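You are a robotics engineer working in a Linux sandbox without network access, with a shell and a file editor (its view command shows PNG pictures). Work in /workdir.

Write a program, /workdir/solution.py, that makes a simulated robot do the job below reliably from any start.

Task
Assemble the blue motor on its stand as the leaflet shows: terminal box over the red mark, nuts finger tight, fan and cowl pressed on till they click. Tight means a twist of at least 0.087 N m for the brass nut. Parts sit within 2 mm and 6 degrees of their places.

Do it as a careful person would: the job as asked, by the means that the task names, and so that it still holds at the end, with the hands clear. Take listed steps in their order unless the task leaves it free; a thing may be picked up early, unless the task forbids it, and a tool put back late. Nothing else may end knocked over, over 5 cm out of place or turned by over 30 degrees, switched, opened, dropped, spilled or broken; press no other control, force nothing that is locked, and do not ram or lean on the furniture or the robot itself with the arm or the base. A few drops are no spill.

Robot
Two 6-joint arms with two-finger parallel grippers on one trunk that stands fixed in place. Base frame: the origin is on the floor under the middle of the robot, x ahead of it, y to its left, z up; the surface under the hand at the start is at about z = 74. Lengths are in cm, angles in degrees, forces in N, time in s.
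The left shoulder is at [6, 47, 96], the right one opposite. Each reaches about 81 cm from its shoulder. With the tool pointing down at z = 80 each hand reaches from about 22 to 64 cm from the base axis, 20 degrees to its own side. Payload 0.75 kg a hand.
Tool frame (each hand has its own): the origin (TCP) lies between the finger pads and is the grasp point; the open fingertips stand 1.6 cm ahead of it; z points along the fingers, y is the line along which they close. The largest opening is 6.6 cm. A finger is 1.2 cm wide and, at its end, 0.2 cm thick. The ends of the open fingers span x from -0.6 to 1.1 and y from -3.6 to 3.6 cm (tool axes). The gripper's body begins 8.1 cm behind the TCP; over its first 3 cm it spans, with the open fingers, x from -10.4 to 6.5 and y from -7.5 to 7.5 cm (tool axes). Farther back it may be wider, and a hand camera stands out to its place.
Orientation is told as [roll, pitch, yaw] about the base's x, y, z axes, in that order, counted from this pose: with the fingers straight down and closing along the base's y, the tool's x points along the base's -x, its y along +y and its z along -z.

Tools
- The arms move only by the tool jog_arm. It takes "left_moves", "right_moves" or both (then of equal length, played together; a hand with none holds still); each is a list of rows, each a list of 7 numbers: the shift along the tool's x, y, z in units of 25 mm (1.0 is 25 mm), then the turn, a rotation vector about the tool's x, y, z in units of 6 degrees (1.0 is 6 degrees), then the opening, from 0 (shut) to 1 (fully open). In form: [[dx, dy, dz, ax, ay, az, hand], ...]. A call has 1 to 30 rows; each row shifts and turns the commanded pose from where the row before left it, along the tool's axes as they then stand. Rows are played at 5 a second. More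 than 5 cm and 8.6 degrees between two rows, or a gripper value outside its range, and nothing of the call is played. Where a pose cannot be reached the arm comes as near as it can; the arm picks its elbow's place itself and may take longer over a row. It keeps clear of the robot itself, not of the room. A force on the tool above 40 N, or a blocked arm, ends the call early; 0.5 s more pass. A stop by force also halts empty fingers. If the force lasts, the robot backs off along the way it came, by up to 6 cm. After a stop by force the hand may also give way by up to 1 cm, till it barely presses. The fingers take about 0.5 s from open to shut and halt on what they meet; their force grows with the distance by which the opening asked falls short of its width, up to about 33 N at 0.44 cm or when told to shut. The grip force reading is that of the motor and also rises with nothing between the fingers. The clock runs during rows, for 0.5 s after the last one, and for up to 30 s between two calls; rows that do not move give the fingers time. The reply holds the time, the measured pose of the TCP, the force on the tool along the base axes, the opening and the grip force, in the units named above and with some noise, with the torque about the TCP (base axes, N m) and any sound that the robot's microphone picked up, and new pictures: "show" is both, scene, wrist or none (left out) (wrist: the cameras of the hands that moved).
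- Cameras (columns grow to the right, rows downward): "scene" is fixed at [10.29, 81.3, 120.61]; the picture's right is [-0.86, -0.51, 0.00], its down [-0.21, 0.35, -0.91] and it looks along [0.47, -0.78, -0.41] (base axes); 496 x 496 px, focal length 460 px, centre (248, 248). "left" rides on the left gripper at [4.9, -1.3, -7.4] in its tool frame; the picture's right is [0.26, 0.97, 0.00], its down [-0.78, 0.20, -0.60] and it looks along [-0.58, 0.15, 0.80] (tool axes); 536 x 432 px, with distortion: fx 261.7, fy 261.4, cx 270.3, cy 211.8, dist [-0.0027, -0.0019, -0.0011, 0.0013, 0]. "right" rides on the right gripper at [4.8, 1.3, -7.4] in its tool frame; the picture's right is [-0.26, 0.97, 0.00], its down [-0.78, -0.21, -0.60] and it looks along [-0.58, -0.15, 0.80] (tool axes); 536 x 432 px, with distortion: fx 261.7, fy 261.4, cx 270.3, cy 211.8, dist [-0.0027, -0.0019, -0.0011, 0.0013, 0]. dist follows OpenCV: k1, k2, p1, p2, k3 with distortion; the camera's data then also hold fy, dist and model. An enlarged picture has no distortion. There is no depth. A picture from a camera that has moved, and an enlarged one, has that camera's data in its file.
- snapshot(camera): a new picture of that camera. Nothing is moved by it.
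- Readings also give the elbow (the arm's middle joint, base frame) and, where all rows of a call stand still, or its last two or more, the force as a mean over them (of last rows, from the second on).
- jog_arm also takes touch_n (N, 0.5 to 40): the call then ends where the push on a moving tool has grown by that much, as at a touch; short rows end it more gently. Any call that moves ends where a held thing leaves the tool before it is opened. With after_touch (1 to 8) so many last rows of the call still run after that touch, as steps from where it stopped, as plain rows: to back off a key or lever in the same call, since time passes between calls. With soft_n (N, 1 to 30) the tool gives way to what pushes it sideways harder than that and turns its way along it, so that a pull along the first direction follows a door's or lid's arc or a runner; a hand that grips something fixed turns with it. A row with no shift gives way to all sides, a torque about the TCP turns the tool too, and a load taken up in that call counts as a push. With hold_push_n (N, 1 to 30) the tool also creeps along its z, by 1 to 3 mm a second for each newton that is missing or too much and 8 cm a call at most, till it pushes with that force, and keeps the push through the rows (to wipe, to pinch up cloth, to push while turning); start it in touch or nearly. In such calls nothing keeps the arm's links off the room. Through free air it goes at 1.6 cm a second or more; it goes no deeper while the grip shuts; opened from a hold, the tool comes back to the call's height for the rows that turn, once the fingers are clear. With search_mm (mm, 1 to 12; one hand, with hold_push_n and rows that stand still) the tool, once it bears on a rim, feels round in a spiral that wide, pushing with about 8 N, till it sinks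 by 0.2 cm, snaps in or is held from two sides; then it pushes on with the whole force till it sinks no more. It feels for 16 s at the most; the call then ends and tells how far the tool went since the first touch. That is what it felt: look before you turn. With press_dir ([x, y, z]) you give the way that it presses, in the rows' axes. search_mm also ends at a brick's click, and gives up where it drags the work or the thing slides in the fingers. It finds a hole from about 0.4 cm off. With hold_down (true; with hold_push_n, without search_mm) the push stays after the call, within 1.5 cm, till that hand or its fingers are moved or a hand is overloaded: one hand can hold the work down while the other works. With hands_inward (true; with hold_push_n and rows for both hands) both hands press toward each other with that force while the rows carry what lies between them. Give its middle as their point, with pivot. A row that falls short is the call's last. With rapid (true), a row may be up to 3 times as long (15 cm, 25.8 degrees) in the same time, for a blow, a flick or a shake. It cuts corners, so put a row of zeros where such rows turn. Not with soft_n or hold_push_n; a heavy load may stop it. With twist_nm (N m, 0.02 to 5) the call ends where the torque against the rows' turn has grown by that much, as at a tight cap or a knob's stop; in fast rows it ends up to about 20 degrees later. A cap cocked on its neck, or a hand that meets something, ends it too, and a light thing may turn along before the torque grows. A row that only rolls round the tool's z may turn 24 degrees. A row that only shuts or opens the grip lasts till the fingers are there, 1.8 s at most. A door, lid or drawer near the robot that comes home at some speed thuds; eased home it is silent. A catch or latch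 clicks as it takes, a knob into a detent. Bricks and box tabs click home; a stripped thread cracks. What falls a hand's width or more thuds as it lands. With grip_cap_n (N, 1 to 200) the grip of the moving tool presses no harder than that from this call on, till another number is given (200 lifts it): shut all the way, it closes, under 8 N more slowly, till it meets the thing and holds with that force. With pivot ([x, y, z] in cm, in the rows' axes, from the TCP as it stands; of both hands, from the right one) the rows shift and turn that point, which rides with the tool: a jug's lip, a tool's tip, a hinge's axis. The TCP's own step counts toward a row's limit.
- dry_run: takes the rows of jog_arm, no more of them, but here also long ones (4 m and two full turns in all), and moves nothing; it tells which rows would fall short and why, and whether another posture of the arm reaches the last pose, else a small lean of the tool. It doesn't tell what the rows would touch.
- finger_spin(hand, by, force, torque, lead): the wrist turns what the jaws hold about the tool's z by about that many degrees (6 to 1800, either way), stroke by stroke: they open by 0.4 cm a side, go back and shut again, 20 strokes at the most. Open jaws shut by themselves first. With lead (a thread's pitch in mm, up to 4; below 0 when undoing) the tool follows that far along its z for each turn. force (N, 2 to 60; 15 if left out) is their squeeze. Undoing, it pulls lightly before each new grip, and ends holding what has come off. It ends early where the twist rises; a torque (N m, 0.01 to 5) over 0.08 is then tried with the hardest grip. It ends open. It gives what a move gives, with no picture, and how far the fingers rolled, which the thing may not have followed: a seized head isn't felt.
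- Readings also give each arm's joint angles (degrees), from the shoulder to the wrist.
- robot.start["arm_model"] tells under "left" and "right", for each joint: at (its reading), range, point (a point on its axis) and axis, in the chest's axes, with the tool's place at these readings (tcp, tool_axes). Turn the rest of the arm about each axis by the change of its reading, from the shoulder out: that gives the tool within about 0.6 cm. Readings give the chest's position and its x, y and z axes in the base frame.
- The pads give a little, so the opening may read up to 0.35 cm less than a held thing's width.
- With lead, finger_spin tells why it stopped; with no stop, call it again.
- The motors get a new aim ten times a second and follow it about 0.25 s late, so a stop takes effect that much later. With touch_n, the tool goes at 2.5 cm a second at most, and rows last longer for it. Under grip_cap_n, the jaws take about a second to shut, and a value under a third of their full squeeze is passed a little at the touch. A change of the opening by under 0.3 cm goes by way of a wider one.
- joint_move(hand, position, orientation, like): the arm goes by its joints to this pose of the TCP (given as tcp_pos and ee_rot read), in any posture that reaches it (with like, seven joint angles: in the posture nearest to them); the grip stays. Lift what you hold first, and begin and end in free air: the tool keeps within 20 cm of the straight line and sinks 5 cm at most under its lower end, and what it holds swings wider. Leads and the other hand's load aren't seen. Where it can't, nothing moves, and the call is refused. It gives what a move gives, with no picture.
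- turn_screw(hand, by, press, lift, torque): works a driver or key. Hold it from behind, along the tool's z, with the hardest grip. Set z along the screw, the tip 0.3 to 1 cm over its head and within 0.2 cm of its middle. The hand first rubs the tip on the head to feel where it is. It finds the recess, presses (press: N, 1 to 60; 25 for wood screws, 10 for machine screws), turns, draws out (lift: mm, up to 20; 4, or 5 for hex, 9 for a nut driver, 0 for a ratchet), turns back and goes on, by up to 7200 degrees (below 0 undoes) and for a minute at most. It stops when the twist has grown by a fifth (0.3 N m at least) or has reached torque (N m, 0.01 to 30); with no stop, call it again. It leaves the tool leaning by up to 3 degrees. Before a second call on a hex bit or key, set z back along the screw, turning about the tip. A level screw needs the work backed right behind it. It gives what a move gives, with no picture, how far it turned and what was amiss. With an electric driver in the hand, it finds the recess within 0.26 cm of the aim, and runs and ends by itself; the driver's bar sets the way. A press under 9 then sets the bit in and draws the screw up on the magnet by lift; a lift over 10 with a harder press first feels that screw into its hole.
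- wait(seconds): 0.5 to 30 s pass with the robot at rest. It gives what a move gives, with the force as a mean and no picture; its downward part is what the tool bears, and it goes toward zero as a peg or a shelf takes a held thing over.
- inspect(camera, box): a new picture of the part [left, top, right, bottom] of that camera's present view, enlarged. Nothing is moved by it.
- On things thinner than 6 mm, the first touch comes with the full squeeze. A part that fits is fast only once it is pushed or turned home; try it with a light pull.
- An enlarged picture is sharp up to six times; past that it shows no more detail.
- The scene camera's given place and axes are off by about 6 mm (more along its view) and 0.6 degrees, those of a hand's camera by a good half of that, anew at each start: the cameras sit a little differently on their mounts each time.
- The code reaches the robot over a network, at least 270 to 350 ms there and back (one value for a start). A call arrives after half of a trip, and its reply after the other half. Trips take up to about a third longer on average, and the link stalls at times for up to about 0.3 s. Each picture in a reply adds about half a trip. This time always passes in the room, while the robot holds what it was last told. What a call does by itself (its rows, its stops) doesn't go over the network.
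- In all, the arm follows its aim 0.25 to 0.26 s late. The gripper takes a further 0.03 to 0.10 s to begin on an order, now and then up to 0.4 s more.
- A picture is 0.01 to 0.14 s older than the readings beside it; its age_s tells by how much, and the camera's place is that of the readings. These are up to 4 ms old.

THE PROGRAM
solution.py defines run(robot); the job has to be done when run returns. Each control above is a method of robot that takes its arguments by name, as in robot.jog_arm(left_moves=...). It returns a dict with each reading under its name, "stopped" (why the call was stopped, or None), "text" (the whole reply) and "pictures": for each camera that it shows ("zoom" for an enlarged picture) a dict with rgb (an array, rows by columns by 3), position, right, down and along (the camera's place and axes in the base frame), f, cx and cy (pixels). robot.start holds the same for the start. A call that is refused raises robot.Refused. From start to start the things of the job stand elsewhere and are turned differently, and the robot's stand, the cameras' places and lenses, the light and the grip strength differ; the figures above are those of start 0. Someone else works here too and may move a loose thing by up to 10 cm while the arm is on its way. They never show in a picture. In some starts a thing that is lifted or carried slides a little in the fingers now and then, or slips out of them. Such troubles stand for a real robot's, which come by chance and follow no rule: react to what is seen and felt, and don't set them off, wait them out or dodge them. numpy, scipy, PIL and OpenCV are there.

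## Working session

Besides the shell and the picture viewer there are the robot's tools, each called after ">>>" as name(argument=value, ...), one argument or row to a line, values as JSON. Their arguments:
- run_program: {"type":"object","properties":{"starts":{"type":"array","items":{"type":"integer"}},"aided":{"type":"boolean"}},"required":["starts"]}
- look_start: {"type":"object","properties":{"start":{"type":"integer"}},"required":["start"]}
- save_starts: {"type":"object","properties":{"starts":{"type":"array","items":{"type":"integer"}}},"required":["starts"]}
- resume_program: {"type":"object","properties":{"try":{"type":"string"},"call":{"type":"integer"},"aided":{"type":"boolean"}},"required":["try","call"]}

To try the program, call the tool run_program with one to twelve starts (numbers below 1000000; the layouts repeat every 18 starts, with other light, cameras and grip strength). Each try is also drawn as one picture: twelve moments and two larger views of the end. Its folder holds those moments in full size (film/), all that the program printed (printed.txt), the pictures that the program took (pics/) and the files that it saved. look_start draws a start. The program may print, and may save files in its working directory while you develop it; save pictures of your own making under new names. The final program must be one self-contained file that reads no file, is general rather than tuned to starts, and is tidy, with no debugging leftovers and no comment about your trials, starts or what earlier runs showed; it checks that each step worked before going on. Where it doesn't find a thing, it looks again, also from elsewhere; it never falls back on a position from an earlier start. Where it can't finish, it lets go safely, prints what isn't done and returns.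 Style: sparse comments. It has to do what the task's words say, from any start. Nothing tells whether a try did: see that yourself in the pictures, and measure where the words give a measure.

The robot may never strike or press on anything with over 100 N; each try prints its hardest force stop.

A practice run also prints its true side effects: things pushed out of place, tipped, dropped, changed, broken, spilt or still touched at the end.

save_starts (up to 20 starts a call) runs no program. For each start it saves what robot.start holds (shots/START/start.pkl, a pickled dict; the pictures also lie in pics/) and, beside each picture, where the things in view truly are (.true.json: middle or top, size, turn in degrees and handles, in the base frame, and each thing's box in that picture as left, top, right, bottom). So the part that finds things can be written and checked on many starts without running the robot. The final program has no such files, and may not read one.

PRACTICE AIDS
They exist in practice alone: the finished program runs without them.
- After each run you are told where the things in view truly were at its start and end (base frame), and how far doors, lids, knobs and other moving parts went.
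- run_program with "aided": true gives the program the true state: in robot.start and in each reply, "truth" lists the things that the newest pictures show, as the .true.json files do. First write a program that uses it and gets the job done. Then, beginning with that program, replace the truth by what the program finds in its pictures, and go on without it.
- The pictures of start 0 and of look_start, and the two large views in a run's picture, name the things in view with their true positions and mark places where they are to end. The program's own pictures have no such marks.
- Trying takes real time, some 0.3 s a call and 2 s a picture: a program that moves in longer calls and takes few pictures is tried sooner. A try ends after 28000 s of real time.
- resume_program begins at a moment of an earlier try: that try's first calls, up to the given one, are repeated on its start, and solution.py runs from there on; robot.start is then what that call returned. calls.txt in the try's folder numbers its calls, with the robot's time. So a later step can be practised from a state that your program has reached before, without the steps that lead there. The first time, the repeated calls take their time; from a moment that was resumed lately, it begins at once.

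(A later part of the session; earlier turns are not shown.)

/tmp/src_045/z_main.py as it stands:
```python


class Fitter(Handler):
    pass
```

```bash
cd /workdir && ls && wc -l src/*.py && cat src/z_main.py
```

```text
build.py
dev
pics
runs
shots
sol_054_dev.py
solution.py
src
start0
truth_all.txt
   222 src/a_geom.py
   188 src/b_parts.py
   148 src/c_vision.py
   295 src/d_arm.py
   220 src/e_world.py
    90 src/f_move.py
   211 src/g_survey.py
   336 src/h_plan.py
   299 src/i_pick.py
   214 src/z_main.py
  2223 total


# ---------------------------------------------------------------- the job

STEPS = [Seat(SPACER, 0, 0.87, 0.75), Seat(BEARING, 0.4, 0.47, 0.22), Seat(ROTOR, -3.4, 4.6), Seat(STATOR, 0, 8.05, 0.8),
         Seat(BEARING, 6.37, 3.73, 0.1), Seat(SHIELD, 6.38, 2.7),
         *[Seat(WASHER, 7.2, 0.83, 0.3, rod) for rod in sorted(RODS)], *[Seat(NUT, 7.4, 0.62, 0.3, rod) for rod in RODS],
         Seat(FAN, 8.42, 1.7), Seat(COWL, 7.1, 1.7), Seat(CAPACITOR, 1.5, 2.0, 0, CUP)]


class Fitter(Turner):
    """Puts the parts on in the leaflet's order and checks each."""

    def thread_washer(self, hand, seat):
        """Lowers a washer by sight till the rod stands in its hole; it tips over long before a touch can be felt."""
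        washer = hand.load
        for _ in range(20):
            off, tilt = self.off_seat(seat, washer), self.pose(washer)[:2, 2]
            log('   thread', off, math.degrees(math.asin(norm(tilt))), washer.match, hand.force[2])
            if off[2] + 0.3 * norm(tilt) < 0.54 or norm(tilt) > 0.65:
                return norm(tilt) < 0.45 and norm(off[:2]) < 0.25
            aside = off[:2] + 0.35 * tilt  # the rod bears on the side that tips up
            hand.slide(np.r_[-0.7 * aside, -0.14 * (norm(aside) < 0.07 + 0.15 * norm(tilt))])
            self.see_load(hand, self.middle(washer), 3.7)
        return False

    def insert(self, hand, seat):
        """Gets the load onto its guides and down to where it is let go; False if it sticks on the way."""
        thing, clicks, snaps = hand.load, hand.clicks, seat.kind in (FAN, COWL)
        drop = seat.let_go(inv(thing.local))
        if seat.kind is SPACER:
            # The ring swings in the fingers when it is pushed; let go right over its pocket, it finds its way.
            off = self.off_seat(seat, thing)
            log('down', off, drop)
            return off[2] < seat.entry + 0.4 and norm(off[:2]) < 0.08
        self.let_down(hand, seat, max(drop, seat.entry - 0.3), 5, True)
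        for radius in (0.15, 0.25, 0.35, 0):
            self.let_down(hand, seat, drop or -0.5, 11 if snaps else 6)
            if snaps and hand.clicks > clicks:
                return True
            if self.off_seat(seat, thing)[2] < drop + 0.5:
                self.see_load(hand, self.middle(thing), thing.kind.span + 2)
                log('down', self.off_seat(seat, thing), drop)
                if self.off_seat(seat, thing)[2] < drop + (0.5 if snaps else 0.2):
                    return True
            if radius:
                hand.stir(radius * (1 + hand.grip.point[2] / 10))
        return False

    def put_on(self, hand, seat):
        thing = hand.load
        for _ in range(3):
            turn = self.bring(hand, seat)
            checkpoint(self, 'hover')
            if {NUT: self.start_nut, WASHER: self.thread_washer}.get(seat.kind, self.insert)(hand, seat):
                self.release(hand, 'stand', frame(seat.point + UP * seat.entry * (seat.kind is NUT), rot_z(turn)))
                return
            hand.rise(seat.entry + 2.3 - self.off_seat(seat, thing)[2])
        raise Trouble(f'the {seat.kind.name} does not go on')

    def round_rod(self, view, washer):
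        """Whether a washer is round its rod; halfway down will do, as the nut takes it along."""
        def fitted(shift, doubt, shape=None):
            twin = Thing(WASHER, 'stand', washer.local @ shift, doubt, shape)
            self.fit(view, [twin, self.stand], learn=False)()
            return twin

        self.fit(view, [t for t in self.motor() if t is not washer])()
        level = max(fitted(frame(UP * hang), spread(0.05, 0.03 + hang / 8, 0.7 + 6 * hang, 1)).match
                    for hang in (0, 0.2, 0.35, 0.5))
        leaning = max((fitted(frame(R=rot_z(side)) @ frame([0.28, 0, 0.53], rot_y(48)), spread(0.12, 0.08, 12, 12))
                       for side in range(0, 360, 45)), key=lambda twin: twin.match)
        bare = fitted(np.eye(4), spread(0.02, 0.02, 0.1, 1), lug_hole_shape()).match
        log('SITS washer 0', level, leaning.match, bare)
        if leaning.match > max(0.7, level + 0.15) and bare < 0.85:
            washer.anchor, washer.local, washer.match = 'bench', self.pose(leaning), 1
            raise Trouble('a washer has slid off the tip and leans on its rod')
        return level > max(0.6, leaning.match + 0.03) and bare < 0.55

    def sits(self, hand, thing):
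        """Whether a part is seen in its seat and, if it is to click, has done so."""
        view = self.look(hand.name, self.middle(thing), thing.kind.span + 2)
        if thing.kind is WASHER:
            return self.round_rod(view, thing)
        twin = Thing(thing.kind, 'stand', thing.local, spread(0.05, 0.03, 0.7, 1))
        accept = self.fit(view, [twin] + [t for t in self.motor() if t is not thing])
        log('SITS', thing.kind.name, 0, twin.match, twin.tint, twin.seen)
        if twin.match > (0.66 if thing.kind.span < 2 else 0.42) and twin.tint > 0.4:
            accept()
            return sum(h.clicks for h in self.hands.values()) >= {FAN: 1, COWL: 2}.get(thing.kind, -9)
        keep(self, view, [twin], 'NOT SEATED')
        return False

    def press_home(self, hand, seat):
        """Presses and rubs a part that has not gone home with the fingertips."""
        top, clicks = self.seat_pose(seat, 0, seat.kind.height)[:3, 3], hand.clicks
        snaps = seat.kind in (FAN, COWL)
        hand.set_gap(max(0.85, GRIPS[seat.kind][0].width - 0.8))
        hand.home_in(END, frame(top + UP * 1.3, hand.tool()[:3, :3]) @ frame(-END), 0.12)
        for radius in (0.3, 0.45, 0):
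            hand.sink(END, top - UP * 0.4 * snaps, 15 if snaps else 3.5, True)
            if hand.clicks > clicks or carry(hand.tool(), END)[2] < top[2] + 0.1 or not radius:
                break
            hand.stir(radius)
        hand.rise(2.5)

    def check(self, thing, seat):
        """Makes sure of a part that has been put on. One that has fallen off is taken up again."""
        hand = min(self.hands.values(), key=lambda h: norm(h.tool()[:3, 3] - self.middle(thing)))
        above = hand.tool()
        for presses in range(1 if seat.kind in (ROTOR, STATOR, WASHER) else 3):
            if presses:
                self.travel(hand, above)
                self.press_home(hand, seat)
            if self.sits(hand, thing):
                return
            self.face(hand, self.middle(thing), 20, 10, 30)
            if self.sits(hand, thing):
                return
        self.lose(thing)
        if self.recover(seat.kind, 4):
            raise Trouble(f'the {seat.kind.name} has fallen off')
        self.things.append(thing)
        self.doubtful.append(seat.kind.name)

    def carry_on(self, thing, seat):
        """Takes a thing one leg further on its way; returns the hand if that now holds it for its seat."""
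        if thing.kind is STATOR:
            legs, in_way = self.sliding_plan(thing, seat)
            plan, path = legs[0]
            log('legs', [(p.hand.name, P[-1][:2, 3], round(heading(P[-1][:, 0]))) for p, P in legs], [t.kind.name for t in in_way])
            if in_way:
                thing, plan = in_way[0], self.aside(in_way[0], [T for _, poses in legs for T in poses])
            elif len(legs) > 1:
                return self.drag(plan.hand, thing, plan.grip, plan.grasp, path)
        else:
            plan = self.plan(thing, seat)
        log('plan', thing.kind.name, plan.cost, plan.hand.name, angle_between(plan.grasp[:3, 2], -UP), plan.seat.point)
        self.take_up(plan.hand, thing, plan.grip, plan.grasp)
        return plan.hand if plan.seat is seat else self.set_down(plan.hand, plan.seat)

    def let_slip(self, hand, seat):
        """Accounts for a load that has left the fingers: it is on its guides, or has to be found again."""
        thing, off = hand.load, self.off_seat(seat, hand.load)
        if thing.kind is seat.kind and norm(off[:2]) < 1.5:
            return self.release(hand, 'stand', frame(seat.point, rot_z(seat.turns[0])))
        hand.load = None
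        self.lose(thing)
        self.recover(thing.kind, 2)

    def holder(self, seat, keep_hold):
        """The hand that still holds the part for a seat. Any other load is set down, or noted as lost."""
        for hand in self.hands.values():
            thing = hand.load
            if thing and hand.gap < 0.15:
                self.let_slip(hand, seat)
            elif thing:
                grasp, room = inv(thing.local), Room(self, self.seat_pose(seat)[:3, 3], thing, 0.2)
                if keep_hold and thing.kind is seat.kind and self.best_turn(hand, seat, grasp, hand.gap, room)[0] < math.inf:
                    return hand
                if thing.kind.span < 2:
                    thing.local = hand.taken  # a small part swings back level as it lands
                self.set_down(hand, self.nearest_stop(hand))
        return None

    def occupant(self, seat):
        return next((t for t in self.motor() if t.kind is seat.kind and norm(t.local[:3, 3] - seat.point) < 1), None)

    def mount(self, seat, keep_hold):
        for _ in range(9):
            thing = self.occupant(seat)
            if thing:
                return self.tighten(thing, seat) if seat.kind is NUT else self.check(thing, seat)
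            hand = self.holder(seat, keep_hold) or self.carry_on(self.loose(seat.kind), seat)
            if hand:
                self.put_on(hand, seat)
            checkpoint(self, 'leg')
        raise Trouble(f'the {seat.kind.name} does not get to the stand')

    def finish(self):
        failures = 0
        while self.done < len(STEPS):
            checkpoint(self, f'step {self.done} {STEPS[self.done].kind.name}')
            try:
                self.mount(STEPS[self.done], keep_hold=failures % 2)
                self.done, self.tried, failures = self.done + 1, [], 0
            except Trouble as trouble:
                log('TROUBLE', trouble)
                failures += trouble.gravity
                if failures > 9:
                    raise

    def leave(self):
        with suppress(Trouble):
            self.holder(STEPS[0], keep_hold=False)
        for hand in self.hands.values():
            with suppress(Trouble):
                if hand.load:
                    hand.sink(END, np.r_[hand.tool()[:2, 3], BENCH], 4)
                hand.load = None
                hand.set_gap(hand.gap + 1.5)
                self.park(hand)


def run(robot):
    fitter = Fitter(robot)
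    try:
        fitter.find_stand()
        fitter.survey()
        fitter.finish()
        print(f'Not surely in place: {", ".join(fitter.doubtful)}.' if fitter.doubtful else 'The motor is assembled.')
    except Trouble as trouble:
        print(f'Stopped: {trouble}. Not done:', ', '.join(seat.kind.name for seat in STEPS[fitter.done:]))
    fitter.leave()
```

```bash
cd /workdir && cat src/i_pick.py
```

```text
# ---------------------------------------------------------------- taking and setting down

def resting(T, kind):
    """The pose in which a part comes to rest when it is let go on the bench at T."""
    if abs(T[2, 2]) < 0.5:
        return frame([*T[:2, 3], BENCH + kind.lying], rot_z(heading(T[:, 2])) @ rot_y(90))
    return frame([*T[:2, 3], min(kind.levels)], rot_z(heading(T[:, 0])))


class Handler(Planner):
    """Picks things up, carries them and lets them down by touch."""

    def approach(self, hand, thing, grip, grasp):
        """Brings the open fingers round a thing, looking at it on the way."""
        def target(rise):
            return shifted(self.pose(thing) @ grasp, UP * rise)

        top = carry(self.pose(thing), thing.kind.cloud)[:, 2].max()
        hover = top + 1.0 - carry(target(0), finger_points(grip.gap))[:, 2].min()
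        level = max(OVERHEAD, top + 4)
        back = min(18, (target(0)[2, 3] - 1.5 - level) / target(0)[2, 2])
        lookout = target(0) @ frame(-UP * back)
        lookout = hand.leaned_to_reach(shifted(lookout, [max(0, 23 - lookout[0, 3]), 0, 0]))
        self.tried.append(target(0)[:3, :3])
        self.travel(self.use(hand), climb(hand, lookout, level, None)[-1], WIDEST)
        self.confirm(hand, thing, 1.2)
        self.travel(hand, target(max(hover, 2)), grip.gap)
        self.confirm(hand, thing, 0.5)
        if norm(hand.home_in(TIP, target(0), 0.17 if thing.kind.span < 2 else 0.25, 1.5)) > 0.4:
            raise Trouble(f'the fingers do not get round the {thing.kind.name}')
        if grip in GRIPS[WASHER][1:]:
            hand.sink(TIP, carry(target(-0.4), TIP), 3, True)

    def grab(self, hand, thing, grip, grasp):
        self.approach(hand, thing, grip, grasp)
        pose = self.pose(thing)
        hand.shut(grip.force)
        log('gap', hand.gap, 'for', grip.width)
        if not grip.width - 0.36 < hand.gap < 1.05 * grip.width + 0.15:
            hand.set_gap(grip.gap)
            raise Trouble(f'the fingers missed the {thing.kind.name}')
        local = inv(hand.tool()) @ pose
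        thing.anchor, thing.local = hand.name, shifted(local, [0, -carry(local, grip.point)[1], 0])
        hand.load, hand.grip, hand.taken = thing, grip, thing.local

    def see_load(self, hand, point, radius):
        """Measures where the hand is over the motor and how the load sits in the fingers; it may have slid or swung."""
        thing, held = hand.load, hand.load.local
        view, best = self.look(hand.name, point, radius), (0.42, held, None)
        pinch = carry(held, hand.grip.point)
        lever = np.eye(6)
        lever[:3, 3:] = np.radians(np.cross(np.eye(3), held[:3, 3] - pinch)).T
        for loose, swung in ((0, 0), *[(1, angle) for angle in (0, 6, -6, 13, -13, 21, -21, 30, -30, 40, -40)]):
            if abs(swung) > 6 and best[0] > (0.72 if thing.kind is WASHER else 0.6):
                break
            thing.local = frame(pinch, rot_y(swung)) @ shifted(held, -pinch)
            thing.doubt = lever * np.square([0.3, 0.1, 0.3, 3, 6, 6] if loose else [0.08, 0.08, 0.06, 1.5, 2, 1.5]) @ lever.T
            accept = self.fit(view, [thing] + self.guides(), search=min(0.8, 2 * thing.kind.height) * loose)
            log('   load', loose, swung, thing.match, thing.tint, thing.seen)
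            if thing.match - 0.05 * loose > best[0] and (thing.tint > 0.4 or thing.match > 0.75):
                best = (thing.match - 0.05 * loose, thing.local, accept)
        thing.match, thing.local, accept = best
        keep(self, view, [thing] + self.motor(), 'LOAD') if not accept else None
        if accept:
            accept()
        return accept is not None

    def draw_in(self, hand, below):
        """Draws a load toward the shoulder while it is too far out to be lifted, keeping so much room below it."""
        thing, T = hand.load, hand.tool()
        room, step = Room(self, T[:3, 3], thing), frame(unit((hand.shoulder - T[:3, 3]) * [1, 1, 0]))
        while not hand.lifts(T, thing, 5 * below) and room.tightness(step @ T, hand.gap) < math.inf:
            if room.round(carry(step @ T @ thing.local, thing.kind.cloud) + UP * (1 - below)) < 0.8:
                break
            T = step @ T
        log('draw in', (T - hand.tool())[:3, 3])
        hand.line_to(T)

    def take_up(self, hand, thing, grip, grasp):
        self.grab(hand, thing, grip, grasp)
        if self.pose(thing)[2, 2] < 0.5 and not hand.lifts(hand.tool(), thing):
            self.draw_in(hand, 0)
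            hand.rise(5)
            self.draw_in(hand, 1.8)
        else:
            hand.rise(2.5)
        self.see_load(hand, self.middle(thing), thing.kind.span + 1)
        log('taken', gap_to(inv(grasp), thing.local), hand.force)
        if thing.kind is STATOR and norm(gap_to(hand.taken, thing.local)[3:]) > 4.5:
            thing.local = hand.taken
            self.land(hand)
            raise Trouble('the stator has swung in the fingers')

    def drag(self, hand, thing, grip, grasp, path):
        """Slides a thing along the bench through these poses."""
        self.grab(hand, thing, grip, grasp)
        hand.load, start, poses = None, hand.tool(), []
        held, z = inv(thing.local), start[2, 3] - 0.2
        for goal in (T @ held for T in path[1:]):
            way = gap_to(start, goal) * [1, 1, 0, 1, 1, 1]
            poses += [shifted(nudged(start, way * u), UP * (z - start[2, 3])) for u in (1 / 3, 2 / 3, 1)]
            start = goal
        hand.follow(poses)
        hand.load = thing
        self.release(hand, 'bench', resting(self.pose(thing), thing.kind))

    def let_down(self, hand, seat, height, push, steer=False):
        hand.sink(hand.load.local[:3, 3], self.seat_pose(seat, 0, height)[:3, 3], push, steer)

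    def bring(self, hand, seat):
        """Holds the load just over the place where it first meets its guides; returns its turn there."""
        def goal(height):
            return self.seat_pose(seat, turn, seat.entry + height) @ inv(thing.local)

        thing, mouth = hand.load, self.seat_pose(seat, 0, seat.entry + 0.5)[:3, 3]
        room, stages = Room(self, mouth, thing, 0.2), [(1.1, 0.5, 0.7)]
        looks = seat.anchor == 'stand' or thing.kind.span > 2
        if seat.anchor == 'stand':
            stages += [(0.4, 0.15, 1.3), (0.2, 0.055, 1.3)] if thing.kind.span < 2 else [(0.25, 0.09, 1.3)]
        for _ in range(3):
            cost, turn = self.best_turn(hand, seat, inv(thing.local), hand.grip.loose - 0.2, room)
            log('bring', cost, turn)
            if turn is None:
                break
            self.travel(hand, hand.leaned_to_reach(goal(2.3)))
            for height, within, askew in stages:
                if looks and not self.see_load(hand, mouth, thing.kind.radius + 3) and seat.anchor == 'stand':
                    raise Trouble(f'the {thing.kind.name} is not seen in the fingers')
                if norm(gap_to(hand.tool(), goal(height))[3:]) > 7:
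                    break
                hand.home_in(thing.local[:3, 3], goal(height), within, askew)
            else:
                return turn
        raise Trouble(f'the {thing.kind.name} sits badly in the fingers')

    def off_seat(self, seat, thing):
        return (self.pose(thing) - self.seat_pose(seat))[:3, 3]

    def release(self, hand, anchor, local):
        thing = hand.load
        if hand.force[2] > 7:
            hand.send([shifted(hand.aim, UP * min(0.8, (hand.force[2] - 3) / 15))])
        hand.load = None
        hand.set_gap(hand.grip.loose)
        thing.anchor, thing.local, thing.doubt, thing.sight = anchor, local, None, UP
        hand.rise(2.5)

    def land(self, hand):
        """Lets the load straight down onto the bench."""
        thing = hand.load
        hand.sink(thing.local[:3, 3], resting(self.pose(thing), thing.kind)[:3, 3] - UP * 0.5, 3)
        self.release(hand, 'bench', resting(self.pose(thing), thing.kind))

    def set_down(self, hand, stop):
        self.bring(hand, stop)
        self.land(hand)


# ---------------------------------------------------------------- turning nuts

PITCH, ROUND_NUT = 0.1, 2.1


def nut_pinch(lean):
    """The point of the tool that goes onto a nut's middle; leaning fingers reach further over it."""
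    return END - attitude(0, lean).T @ [lean / 130, 0, lean / 250]


class Turner(Handler):
    """Runs nuts down with the fingers, stroke by stroke."""

    def holds_fast(self, hand):
        """Tries the load with a light pull."""
        before = hand.tool()
        for _ in range(14):
            hand.slide(UP * 0.2)
            log('   pull', (hand.tool() - before)[2, 3], hand.force)
            if (hand.tool() - before)[2, 3] > 0.55:
                return False
            if hand.force[2] < -8.5:
                break
        hand.send([shifted(hand.aim, -UP * 0.4)])
        return True

    def start_nut(self, hand, seat):
        """Presses the nut onto the rod's end and turns it till the thread has taken it."""
        axis = self.seat_pose(seat)[:3, 3]
        self.let_down(hand, seat, 0.3, 5, True)
        T, poses = shifted(hand.tool(), -UP * 0.3), []
        for angle in range(8, 121, 8):
            pose = frame(axis, rot_z(-angle)) @ shifted(T, -axis)
            if angle > 32 and not hand.reaches(pose, max(58.8, hand.stretch(T) + 0.1)):
                break
            poses.append(pose)
        hand.follow(poses)
        return self.holds_fast(hand)

    def longest_stroke(self, nut, point, stretch=59.0):
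        """The hand, lean, middle yaw and angle of the longest stroke in which a nut can be turned."""
        room, strokes = Room(self, point, nut), []
        for hand, lean in ((hand, lean) for hand in self.hands.values() for lean in range(0, 49, 3)):
            yaws, free = heading(point - hand.shoulder) + np.arange(-156, 157, 4), -4
            poses = np.array([frame(point, attitude(yaw, lean)) for yaw in yaws]) @ frame(-nut_pinch(lean))
            for yaw, T, reached in zip(yaws, poses, hand.reaches(poses, stretch)):
                free = free + 4 if reached and room.tightness(T, ROUND_NUT) + room.tightness(T, 1.1) < math.inf else -4
                # A stroke may fall a little short of the next flats: the closing jaws turn the nut the rest of the way.
                stroke = min((free + 8) // 60 * 60, free - 4)
                if stroke >= 48:
                    strokes.append((math.log(stroke) - lean / 20 + free / 1000, hand, lean, yaw - free / 2, stroke))
        if strokes:
            return max(strokes, key=lambda stroke: stroke[0])[1:]
        if stretch < 59.7:
            return self.longest_stroke(nut, point, stretch + 0.4)
        raise Trouble('a nut cannot be reached for turning', 5)

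    def see_nut(self, hand, nut, seat):
        """Measures how high a nut stands on its rod and how it is turned; False if it is not seen."""
        self.forget_play(hand, 2.5)
        view = self.look(hand.name, self.middle(nut), 4)
        self.fit(view, sorted(self.motor(), key=lambda t: t.kind is not SHIELD), search=0.5)()
        twins = [Thing(NUT, 'stand', frame(seat.point + UP * height, rot_z(turn)), spread(0.03, 0.15, 0.5, 10))
                 for height in (0, 0.3, 0.6) for turn in (0, 20, 40)]
        for twin in twins:
            self.fit(view, [twin], learn=False)()
        best = max(twins, key=lambda twin: twin.match * (twin.tint > 0.45))
        log('NUT', best.match, best.tint, best.local[:3, 3] - seat.point, heading(best.local[:, 0]))
        if best.match > 0.6:
            nut.local = frame([*seat.point[:2], best.local[2, 3]], rot_z(heading(best.local[:, 0])))
        return best.match > 0.6

    def snug(self, hand, pinch, gap, angle):
        """Turns on slowly, by the angle at most, till the nut resists so much that its corners part the jaws."""
        easy = 0
        for _ in range(int(angle / 3.5)):
            hand.slide(np.zeros(3), turn=-UP * 3.5, about=pinch)
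            twist = hand.torque[2] - np.cross(hand.tool()[:3, :3] @ pinch / 100, hand.force)[2]
            gap, easy = min(gap, hand.gap), easy + 1 if twist < 0.07 else 0
            log('   snug', twist, hand.torque, hand.gap)
            if twist > 0.125 and hand.gap > gap + (0.03 if twist > 0.24 else 0.065):
                return True
            if easy == 3 or gap < 0.8:
                break
        return False

    def tighten(self, nut, seat):
        point, trim = self.seat_pose(seat, 0, 0.62)[:3, 3], np.zeros(3)
        hand, lean, middle, stroke = self.longest_stroke(nut, point)
        log('stroke', hand.name, lean, stroke)
        pinch = nut_pinch(lean)

        def pose(angle):
            return frame(point + trim, attitude(middle + angle, lean)) @ frame(-pinch)

        def yaw():
            return wrap(heading(hand.tool()[:, 1]) - 90 - middle)

        def off():
            return point - carry(hand.tool(), pinch)

        def sweep(to, pace, **options):
            angles = np.linspace(yaw(), to, math.ceil(abs(to - yaw()) / pace) + 1)[1:]
            return hand.follow([pose(angle) for angle in angles], rapid=pace > 8, **options)

        self.travel(self.use(hand), shifted(pose(0), UP * 2.5), ROUND_NUT)
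        if not self.see_nut(hand, nut, seat):
            self.face(hand, point, 20, 10, 30)
            if not self.see_nut(hand, nut, seat):
                self.lose(nut)
            raise Trouble('a nut is not seen on its rod')
        hand.home_in(pinch, pose(0), 0.3, 1.5)
        left, flats = self.off_seat(seat, nut)[2] / PITCH * 360, heading(self.pose(nut)[:, 0]) + 30 - middle
        tight = False
        while not tight and left > -900:
            early = left > stroke + 480
            short = 16 if early or stroke < 60 else 3
            start = stroke / 2 - max(0, (stroke / 2 - flats + short) % 60 - short)
            if sweep(start, 24 - lean / 3):
                break
            trim = np.clip(trim + 0.6 * off(), [-0.5, -0.5, -0.05], 0.5)
            for _ in range(4):
                if norm(off()) > 0.3 or off()[2] < -0.15:
                    hand.slide(off())
            hand.shut()
            gap = hand.gap
            if gap < 0.8:
                break
            if early:
                sweep(-stroke / 2, 22 - lean / 3)
            elif left < -300 or sweep(-stroke / 2, 8, twist_nm=0.13):
                tight = self.snug(hand, pinch, gap, min(70, yaw() + stroke / 2 + 5))
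            log('   turned', left, start, off(), gap, hand.gap, hand.torque, hand.force)
            flats, left = yaw(), left - max(start - yaw(), 30)
            hand.set_gap(ROUND_NUT)
        hand.set_gap(ROUND_NUT)
        self.travel(hand, shifted(pose(yaw() / 2), UP * 2.5))
        if not (tight and self.see_nut(hand, nut, seat) and self.off_seat(seat, nut)[2] < 0.2):
            raise Trouble('a nut is not tight', 2)
```

```bash
cd /workdir && cat src/e_world.py src/g_survey.py
```

```text
# ---------------------------------------------------------------- what is where

# Unknowns of an arm: joint offsets, camera mount, sag, and play that differs from pose to pose.
PLAY_DOUBT = np.array([0.04, 0.05, 0.07, 0.1, 0.1, 0.1])
ARM_DOUBT = np.r_[1, 0.7, 0.7, 3, 1.5, 3, [0.35] * 3, [0.35] * 3, 0.25, 0.25, 0.4, PLAY_DOUBT]
SLOT = {'left': slice(0, 21), 'right': slice(21, 42), 'scene': slice(42, 48), 'stand': slice(48, 54)}


class World:
    """Estimates the errors of arms and cameras together with the poses of the things that they see."""

    def __init__(self, robot):
        self.robot = robot
        self.x = np.zeros(54)
        self.cov = np.diag(np.r_[ARM_DOUBT, ARM_DOUBT, [0.7] * 3, [0.6] * 3, 3, 3, 0.03, 0.01, 0.01, 4] ** 2)
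        self.hands = {name: Hand(robot, name, self.x[SLOT[name]]) for name in ('left', 'right')}
        self.stand_guess = np.eye(4)
        self.stand = Thing(STAND, 'stand', np.eye(4))
        self.things, self.trays, self.bench = [], [], None
        self.lost_at, self.tried, self.doubtful, self.done = {}, [], [], 0
        self.lenses = {name: View(picture).lens() for name, picture in robot.start['pictures'].items()}

    def anchor(self, name, x=None, joints=None):
        x = self.x if x is None else x
        if name == 'bench':
            return np.eye(4)
        if name == 'stand':
            return nudged(self.stand_guess, x[SLOT[name]])
        return self.hands[name].tool(joints and joints[name], x[SLOT[name]])

    def pose(self, thing):
        return self.anchor(thing.anchor) @ thing.local

    def camera(self, view, x=None):
        x = self.x if x is None else x
        if view.name == 'scene':
            return nudged(view.read, x[SLOT['scene']])
        return self.anchor(view.name, x, view.joints) @ self.hands[view.name].eye(x[SLOT[view.name]])

    def motor(self):
        return [self.stand] + [t for t in self.things if t.anchor == 'stand']

    def guides(self):
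        """The motor for close views. The parts round the rods have some play, so the rods' own ends are drawn in full."""
        if not any(t.kind is SHIELD for t in self.motor()):
            return self.motor()
        for thing in self.motor():
            if thing.kind in (STATOR, SHIELD):
                thing.doubt = spread(0.004, 0, 0, 0.3)
        return self.motor() + [Thing(None, 'stand', np.eye(4), shape=ROD_ENDS)]

    def fingers(self, hand):
        return [Thing(None, hand.name, frame([0, side * hand.gap / 2, 0]), spread(0.01, 0.01, 0.1, 0.1), shape)
                for side, shape in FINGERTIPS.items()]

    def forget_play(self, hand, scale=1.0):
        at = np.arange(54)[SLOT[hand.name]][15:]
        self.x[at] = self.cov[at] = self.cov[:, at] = 0
        self.cov[at, at] = (PLAY_DOUBT * scale) ** 2

    def loosen_play(self, hand):
        at = np.arange(54)[SLOT[hand.name]][15:]
        self.cov[at, at] += (PLAY_DOUBT * LOOSE) ** 2

    def view(self, name, picture):
        view = View(picture)
        view.name, view.joints = name, {n: hand.q for n, hand in self.hands.items()}
        if name in self.hands:
            hand = self.hands[name]
            hand.q = view.joints[name] = hand.joints_at(view.read @ inv(hand.mount), hand.q)
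            for side in (-1, 1):
                corners = np.array([[(x, side * (y + hand.gap / 2), z) for x in (x0, x1) for y in (y0, y1)]
                                    for z, x0, x1, y0, y1 in FINGER])
                uv = view.pixels(carry(inv(hand.eye()), corners))
                for a, b in zip(uv, uv[1:]):
                    cv2.fillConvexPoly(view.free, cv2.convexHull(np.r_[a, b].astype(np.int32)), 0)
            view.free = cv2.erode(view.free, np.ones((2 * int(1.5 + view.f / 250) + 1,) * 2, np.uint8))
        view.pose = self.camera(view)
        return view

    def look(self, name, point=None, radius=None):
        """A new picture, enlarged round a point if one is given."""
        if point is None:
            return self.view(name, self.robot.snapshot(camera=name)['pictures'][name])
        f, centre, size, pose = self.lenses[name]
        if name in self.hands:
            pose = self.hands[name].tool() @ self.hands[name].eye()
        local = carry(inv(pose), point)
        scale = f / max(local[2], 1)
        half = size * np.clip(radius * scale / size[1], 1 / 12, 0.49)
        middle = np.clip(centre + local[:2] * scale, half, size - half)
        box = [int(round(v)) for v in (*(middle - half), *(middle + half))]
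        return self.view(name, self.robot.inspect(camera=name, box=box)['pictures']['zoom'])

    def fit(self, view, things, learn=True, search=0.0, start=None):
        """Draws the things' edges onto those of the picture and leaves on each how well it then matches.

        The first thing is sought up to `search` cm away. Returns a function that makes the outcome the new belief.
        """
        loose = [t for t in things if t.doubt is not None]
        slots = {t: slice(54 + 6 * i, 60 + 6 * i) for i, t in enumerate(loose)}
        cov = block_diag(self.cov if learn else np.eye(54) * 1e-10, *[t.doubt + np.eye(6) * 1e-10 for t in loose])
        prior = np.linalg.inv(cov)
        d = np.zeros(len(cov))
        if start is not None:
            d[:54] = start

        def anchors(x):
            into = inv(self.camera(view, x))
            return {name: into @ self.anchor(name, x, view.joints) for name in {t.anchor for t in things}}

        def poses():
            at = anchors(self.x + d[:54])
            return [at[t.anchor] @ (nudged(t.local, d[slots[t]]) if t in slots else t.local) for t in things]

        base = anchors(self.x)
        drift = {name: np.zeros((6, len(d))) for name in base}
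        for name in ({view.name} | set(base)) & set(SLOT) if learn else ():
            for i in range(54)[SLOT[name]]:
                for key, moved in anchors(self.x + 0.01 * np.eye(54)[i]).items():
                    drift[key][:, i] = gap_to(np.eye(4), moved @ inv(base[key])) * 100
        levers = []
        for t, M in zip(things, poses()):
            lever = drift[t.anchor].copy()
            if t in slots:
                R = base[t.anchor][:3, :3]
                lever[:, slots[t]] = np.block([[R, np.radians(np.cross(M[:3, 3], R.T)).T], [0 * R, R]])
            levers.append(lever)

        def outlines():
            placed = list(zip(things, poses()))
            return [view.edges_of(t.shape, M, [(o.shape, N) for o, N in placed if o is not t and o.kind])
                    for t, M in placed]

        seen = outlines()
        if search and len(seen[0][0]) > 10:
            M, rows = poses()[0], seen[0][0]
            middle = carry(M, rows[:, :3].mean(0))
            grid = np.array([(x, y, 0) for x in range(-15, 16) for y in range(-15, 16)]) * search / 15
            score = view.likeness(rows, M, grid, max(1.5, search / 15 * view.f / middle[2]))
            shift = grid[np.argmax(score * (1 - 0.1 * (grid ** 2).sum(1) / search ** 2))]
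            across = np.c_[np.eye(2), -middle[:2] / middle[2]]
            J = np.c_[across, np.radians(np.cross(middle, across))] @ levers[0]
            d += cov @ J.T @ np.linalg.solve(J @ cov @ J.T + 1e-6 * np.eye(2), shift[:2])
        for turn, width in enumerate((5, 5, 4, 3, 3, 2, 2, 1.5, 1.2, 1.2)):
            if turn == 5 or (search and turn == 0):
                seen = outlines()
            H, b = prior.copy(), -prior @ d
            for t, M, lever, (rows, share) in zip(things, poses(), levers, seen):
                t.match, t.seen = 0.0, share
                if len(rows) < 8:
                    continue
                local = carry(M, rows[:, :3])
                normals = view.normals(local, rows[:, 3:6] @ M[:3, :3].T)
                scale = view.f / local[:, 2]
                sigma = np.hypot(width, 0.008 * width * scale)
                offsets, strength = view.edges_across(view.pixels(local), normals, int(2.3 * sigma.mean()) + 1)
                pull = strength * np.exp(-0.5 * (offsets / sigma[:, None]) ** 2)
                total = pull.sum(1) + 1e-9
                weight = rows[:, 9] * total / (total + 0.25) / (3 * sigma ** 2)
                g = np.c_[normals, -(normals * local[:, :2]).sum(1) / local[:, 2]] * scale[:, None]
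                J = np.c_[g, np.radians(np.cross(local, g))]
                H += lever.T @ (J.T @ (J * weight[:, None])) @ lever
                b += lever.T @ (J.T @ (weight * (pull * offsets).sum(1) / total))
                t.match = float(np.average(np.minimum(2 * pull.max(1), 1), weights=rows[:, 9]))
            d += np.linalg.solve(H, b)
        for t, M in zip(things, poses()):
            t.tint = float(view.tint(t.shape, M)[0])

        def accept():
            after = np.linalg.inv(H)
            if learn:
                self.x += d[:54]
                self.cov = (after[:54, :54] + after[:54, :54].T) / 2
                view.pose = self.camera(view)
            for thing, slot in slots.items():
                thing.local, thing.doubt = nudged(thing.local, d[slot]), after[slot, slot]
        return accept

    def find_box(self, view, stator, margin=0.0):
        """Turns the stator's model by quarters till its box and cup lie on their edges."""
        scores = [margin, 0, 0, 0]
        for k in range(4):
            M = inv(view.pose) @ self.pose(stator) @ frame(R=rot_z(90 * k))
            rows = view.edges_of(stator.shape, M)[0]
            rows = rows[np.abs(rows[:, :2]).max(1) > 4.5]
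            rows[:, 9] = 1
            if len(rows):
                blur = max(1, 0.07 * view.f / M[2, 3])
                scores[k] += view.likeness(rows, M, np.zeros((1, 3)), blur)[0] * len(rows) / (len(rows) + 10)
        log('box', np.array(scores))
        stator.local = stator.local @ frame(R=rot_z(90 * np.argmax(scores)))

    def detect(self, view, kind, centre, radius, count, least, fallen=False):
        """Things that look like this kind and lie near centre, the best matching first."""
        period = 90 if kind is STATOR else kind.period
        turns = np.arange(0, period, 25 / kind.radius ** 0.7 if kind is not NUT else 15) if period else [0]
        rests = [frame(UP * kind.levels[0], rot_z(a)) for a in turns]
        if fallen and kind.lying:
            lying = frame(-rot_y(90)[:, 2] * kind.height / 2, rot_y(90))
            rests += [frame(UP * (kind.levels[0] + kind.lying), rot_z(a)) @ lying
                      for a in np.arange(0, 360, 20 / kind.span ** 0.5)]
        step = float(np.clip(0.16 * kind.span ** 0.6, 0.15, 0.4))
        found = []
        for T in view.candidates(kind.shape, rests, np.asarray(centre), radius, step, 2 * count + 3):
            thing = Thing(kind, 'bench', T, spread(0.5, 0.12 if len(kind.levels) == 1 else 0.4, 0.3, 8))
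            self.fit(view, [thing], learn=False)()
            thing.sight = view.pose[:3, 3] - self.middle(thing)
            if thing.match > least and thing.tint > 0.45 and thing.seen > 0.5:
                found.append(thing)
        best = []
        for thing in sorted(found, key=lambda t: -t.match):
            if all(norm(self.middle(thing) - self.middle(other)) > 1.3 * kind.radius for other in best):
                best.append(thing)
        return best[:count]

    def middle(self, thing):
        return carry(self.pose(thing), UP * thing.kind.height / 2)


# ---------------------------------------------------------------- finding things

class Finder(Mover):
    """Calibrates the arms on the stand and finds the parts."""

    def see_fingers(self, hand):
        """Learns how the camera sits on the hand from where it shows the fingertips."""
        view, best = self.look(hand.name, carry(hand.tool(), [0.3, 0, 0.8]), 4.5), (0.62, None)
        view.free[:] = 1
        for depth, order in product(np.linspace(-1.6, 1.6, 9), (1, -1)):
            fingers, start = self.fingers(hand)[::order], np.zeros(len(self.x))
            start[SLOT[hand.name]][6:9] = depth * hand.mount[:3, 2]
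            accept = self.fit(view, fingers, search=0.9, start=start)
            match = min(finger.match for finger in fingers)
            best = (match, accept) if match > best[0] else best
        log('fingers', hand.name, best[0])
        if best[1]:
            best[1]()
        return best[1] is not None

    def stand_sightings(self):
        """Likely poses of the stand, from one picture after another."""
        middle = np.array([48.0, 3.0, DECK])
        for thing in self.detect(self.look('scene', middle, 22), STAND, middle, 24, 2, 0.4):
            yield thing.local
        for y in (10, -10, 28, -28):
            spot = middle * [1, 0, 1] + [0, y, 0]
            hand = self.nearest_hand(spot)
            self.face(hand, spot, 30)
            for thing in self.detect(self.look(hand.name), STAND, spot, 20, 2, 0.35):
                yield thing.local

    def see_stand(self, hand, first):
        view = self.look(hand.name, carry(self.pose(self.stand), UP * 2), 11 if first else 9)
        best = (0.42, None)
        for twist, roll in ((0, 0), (4, 0), (-4, 0), (0, 4), (0, -4), (3, 3), (3, -3), (-3, 3), (-3, -3))[:9 if first else 1]:
            start = np.zeros(len(self.x))
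            start[SLOT[hand.name]][[3, 5]] = twist, roll
            accept = self.fit(view, self.motor(), search=3.5 if first else 0.8, start=start)
            if self.stand.match > best[0]:
                best = (self.stand.match, accept)
        log('stand', hand.name, best[0], self.stand.match)
        if best[1]:
            best[1]()
        return best[1] is not None

    def calibrate(self, hand):
        good = 0
        for lean, turn, roll in ((5, 0, 0), (5, 25, 0), (15, 50, 15), (32, 0, 0), (15, -50, -15), (-10, -20, 10)):
            self.face(hand, carry(self.pose(self.stand), UP * 2), 24, lean, turn, roll)
            good += self.see_stand(hand, first=not good) or (good and self.see_stand(hand, first=True))
        log('errors', hand.name, hand.errors[:15], 'stand', self.pose(self.stand)[:3, 3], heading(self.pose(self.stand)[:, 0]))
        return good >= 4

    def find_stand(self):
        for hand in self.hands.values():
            for y in (30, 20, 40):
                if self.see_fingers(hand):
                    break
                self.face(hand, np.array([45, -y * hand.side, BENCH]), 34)
        x, cov = self.x.copy(), self.cov.copy()
        for pose in self.stand_sightings():
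            self.stand_guess = frame([*pose[:2, 3], DECK], rot_z(heading(pose[:, 0])))
            if all(self.calibrate(hand) for hand in self.hands.values()):
                return
            self.x[:], self.cov = x, cov.copy()
        raise Trouble('the stand was not found')

    def lacking(self, kind):
        return NEEDED[kind] - sum(thing.kind is kind for thing in self.things)

    def is_new(self, view, thing):
        """Whether what was seen is something else than a piece of a known thing."""
        middle, eye = self.middle(thing), view.pose[:3, 3]
        ray = middle + np.outer(np.arange(-3, 15, 0.3), unit(eye - middle))
        for other in [self.stand] + self.things:
            depth = distance_to_cylinders(carry(inv(self.pose(other)), ray), other.kind.bulk).min(1)
            if depth[10] < -0.3 or (thing.kind.span < 1 and other is not self.stand and depth.min() < 0.2):
                return False
            if other.kind is thing.kind and norm(self.middle(other) - middle) < 1.3 * thing.kind.radius:
                return False
        return True

    def levels(self, thing):
        """The heights at which a thing may rest. The rotor stands higher just when it is in its block."""
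        for block in self.things:
            if thing.kind is ROTOR and block.kind is BLOCK:
                return [ROTOR.levels[norm((self.middle(block) - self.middle(thing))[:2]) < 3]]
        return thing.kind.levels if thing.local[2, 3] < DECK + 2 else [thing.local[2, 3]]

    def examine(self, camera, thing, search, least):
        """Looks closely at a thing and sharpens its pose, trying each height at which it may lie. False if it is not there."""
        kind, T, best = thing.kind, thing.local, (-1, None)
        view = self.look(camera, self.middle(thing), 1.15 * kind.span + search + 0.6)
        ends = [T, T @ END_FOR_END] if kind is ROTOR and T[2, 2] < 0.5 else [T]
        for T, level in ((T, level) for T in ends for level in self.levels(thing)):
            rise = level + (kind.lying if abs(T[2, 2]) < 0.5 else 0) - T[2, 3]
            guess = shifted(T, thing.sight * rise / thing.sight[2])
            twin = Thing(kind, 'bench', guess, spread(search / 2, min(0.08, 0.025 * kind.span), 0.3, 6))
            self.fit(view, [twin], learn=False, search=search)()
            score = twin.match - 0.3 * min(norm((twin.local - guess)[:2, 3]), 0.6) + 0.08 * (level == kind.levels[0])
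            if twin.match > least and twin.tint > 0.45 and twin.seen > 0.3 and score > best[0]:
                best = (score, twin)
        if best[1]:
            thing.local, thing.match = best[1].local, best[1].match
            thing.sight = view.pose[:3, 3] - self.middle(thing)
            if kind is STATOR and search > 0.5:
                self.find_box(view, thing, 0.2 * (thing in self.things))
        keep(self, view, [thing], 'NOT SEEN %.2f %.2f' % (twin.match, twin.tint)) if not best[1] else None
        return best[1] is not None

    def gather(self, view, kinds, centre, radius, fallen=False):
        """Adds the missing things that a picture shows; each has to pass a closer look."""
        for kind in filter(self.lacking, kinds):
            count = NEEDED[kind] + 1 + (kind.span < 1)
            for thing in self.detect(view, kind, centre, radius, count, kind.least_match - 0.15, fallen):
                if self.lacking(kind) and self.is_new(view, thing) and self.examine(view.name, thing, 0.6, kind.least_match):
                    log('FOUND', kind.name, thing.local[:3, 3], thing.match)
                    self.things.append(thing)

    def bench_edge(self):
        """How near to the robot the bench reaches: to the first long line that runs in front of the stand."""
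        stand = self.pose(self.stand)
        spot = carry(stand, [15, 5, BENCH - DECK])
        hand = self.nearest_hand(spot)
        self.face(hand, spot, 28, -8, 25 * -hand.side)
        view, ahead = self.look(hand.name), np.arange(12, stand[0, 3] - 18.5, 0.1)
        M = inv(view.pose) @ stand @ frame([20, 0, BENCH - DECK])
        score = view.likeness(Shape(0.25).line((0, -10, 0), (0, 20, 0)).creases, M, np.outer(ahead - 20, M[:3, 0]), 1.5)
        log('edge', score.max(), ahead[np.argmax(score > max(0.2, 0.6 * score.max()))])
        return stand[0, 3] - ahead[np.argmax(score > max(0.2, 0.6 * score.max()))]

    def survey_board(self, turn):
        """Looks for small parts round those that are known, and round each new one in turn."""
        small, looked = [kind for kind in NEEDED if kind.span < 2], []
        known = [self.middle(thing) for thing in self.things if thing.kind in small]
        if known and any(map(self.lacking, small)):
            hand = self.nearest_hand(known[0])
            self.face(hand, np.mean(known, 0), 24, 5, turn)
            for thing in self.things:
                spot = self.middle(thing)
                if thing.kind in small and any(map(self.lacking, small)) and all(norm(spot - old) > 4 for old in looked):
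                    looked.append(spot)
                    self.gather(self.look(hand.name, spot, 8), small, spot, 8)

    def survey(self):
        stand = self.pose(self.stand)[:3, 3] - 3 * UP
        large = [kind for kind in NEEDED if kind.span > 1]
        for x, y in ((-10, -20), (6, -20), (-3, -36), (8, 0), (-14, 0), (8, 18), (-10, 24), (9, 32)):
            if any(map(self.lacking, large)):
                spot = stand + [x, y, 0]
                hand = self.hands['right' if y < 0 else 'left']
                self.face(hand, spot, 28)
                self.gather(self.look(hand.name), large, spot, 20, y > 0)
        for turn in (0, 30, -30):
            self.survey_board(turn)
        for rotor in self.things:
            if rotor.kind is ROTOR and rotor.local[2, 2] > 0.5 and self.lacking(BLOCK):
                self.things.append(Thing(BLOCK, 'bench', frame([*rotor.local[:2, 3], BENCH])))
        self.trays = [(*self.middle(t)[:2], 3.2, BENCH, TRAY_TOP) for t in self.things
                      if t.kind.span < 2 and t.local[2, 3] > BENCH + 0.5]
        covered = np.concatenate([carry(self.pose(t), t.kind.cloud)[:, :2] for t in self.things + [self.stand]])
        self.bench = np.minimum(covered.min(0), [self.bench_edge() + 0.5, 0]), covered.max(0)
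        log('lacking', [(k.name, self.lacking(k)) for k in NEEDED if self.lacking(k)])

    def lose(self, thing):
        self.lost_at[thing.kind] = np.r_[self.middle(thing)[:2], BENCH]
        self.things.remove(thing)

    def confirm(self, hand, thing, search):
        """Makes sure that a thing still lies as it did."""
        before, middle = thing.local, self.middle(thing)
        if not self.examine(hand.name, thing, search, thing.kind.least_match - 0.1):
            self.lose(thing)
            self.recover(thing.kind)
            raise Trouble(f'the {thing.kind.name} is no longer where it was')
        if norm(self.middle(thing) - middle) > 1.2 or norm(gap_to(before, thing.local)[3:]) > 45:
            raise Trouble(f'the {thing.kind.name} has been moved')

    def seek(self, kind, spot, turn=0):
        """Looks for missing parts of a kind round a spot, standing or lying."""
        hand = self.nearest_hand(spot)
        with suppress(Trouble):
            self.face(hand, spot, 26, 0, turn * hand.side)
            if kind.span > 1:
                self.gather(self.look(hand.name), [kind], spot, 20, True)
            for x, y in ((0, 0), (-8, -8), (-8, 8), (8, -8), (8, 8)) * (kind.span < 2):
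                if self.lacking(kind):
                    self.gather(self.look(hand.name, spot + [x, y, 0], 8), [kind], spot + [x, y, 0], 8, True)

    def recover(self, kind, most=None):
        """Seeks a missing part outward from where it was lost, with so many looks at most; True if one is found."""
        (low, high), missing = self.bench, self.lacking(kind)
        usual = np.mean(self.trays, 0)[[0, 1, 3]] if self.trays and kind.span < 2 else self.pose(self.stand)[:3, 3]
        near = self.lost_at.get(kind, usual)
        grid = [np.array([x, y, BENCH]) for x in np.arange(low[0] + 6, high[0] + 6, 14)
                for y in np.arange(low[1], high[1] + 10, 16)]
        for look in [(near, 0), (near, 50), *[(spot, 0) for spot in sorted(grid, key=lambda spot: norm(spot - near))]][:most]:
            self.seek(kind, *look)
            if self.lacking(kind) < missing:
                return True
        return False

    def loose(self, kind):
        """A part of this kind that is still to be put on."""
        while not (known := [t for t in self.things if t.kind is kind and t.anchor == 'bench']):
            if not self.recover(kind):
                raise Trouble(f'the {kind.name} was not found', 5)
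        return max(known, key=lambda t: t.match)
```

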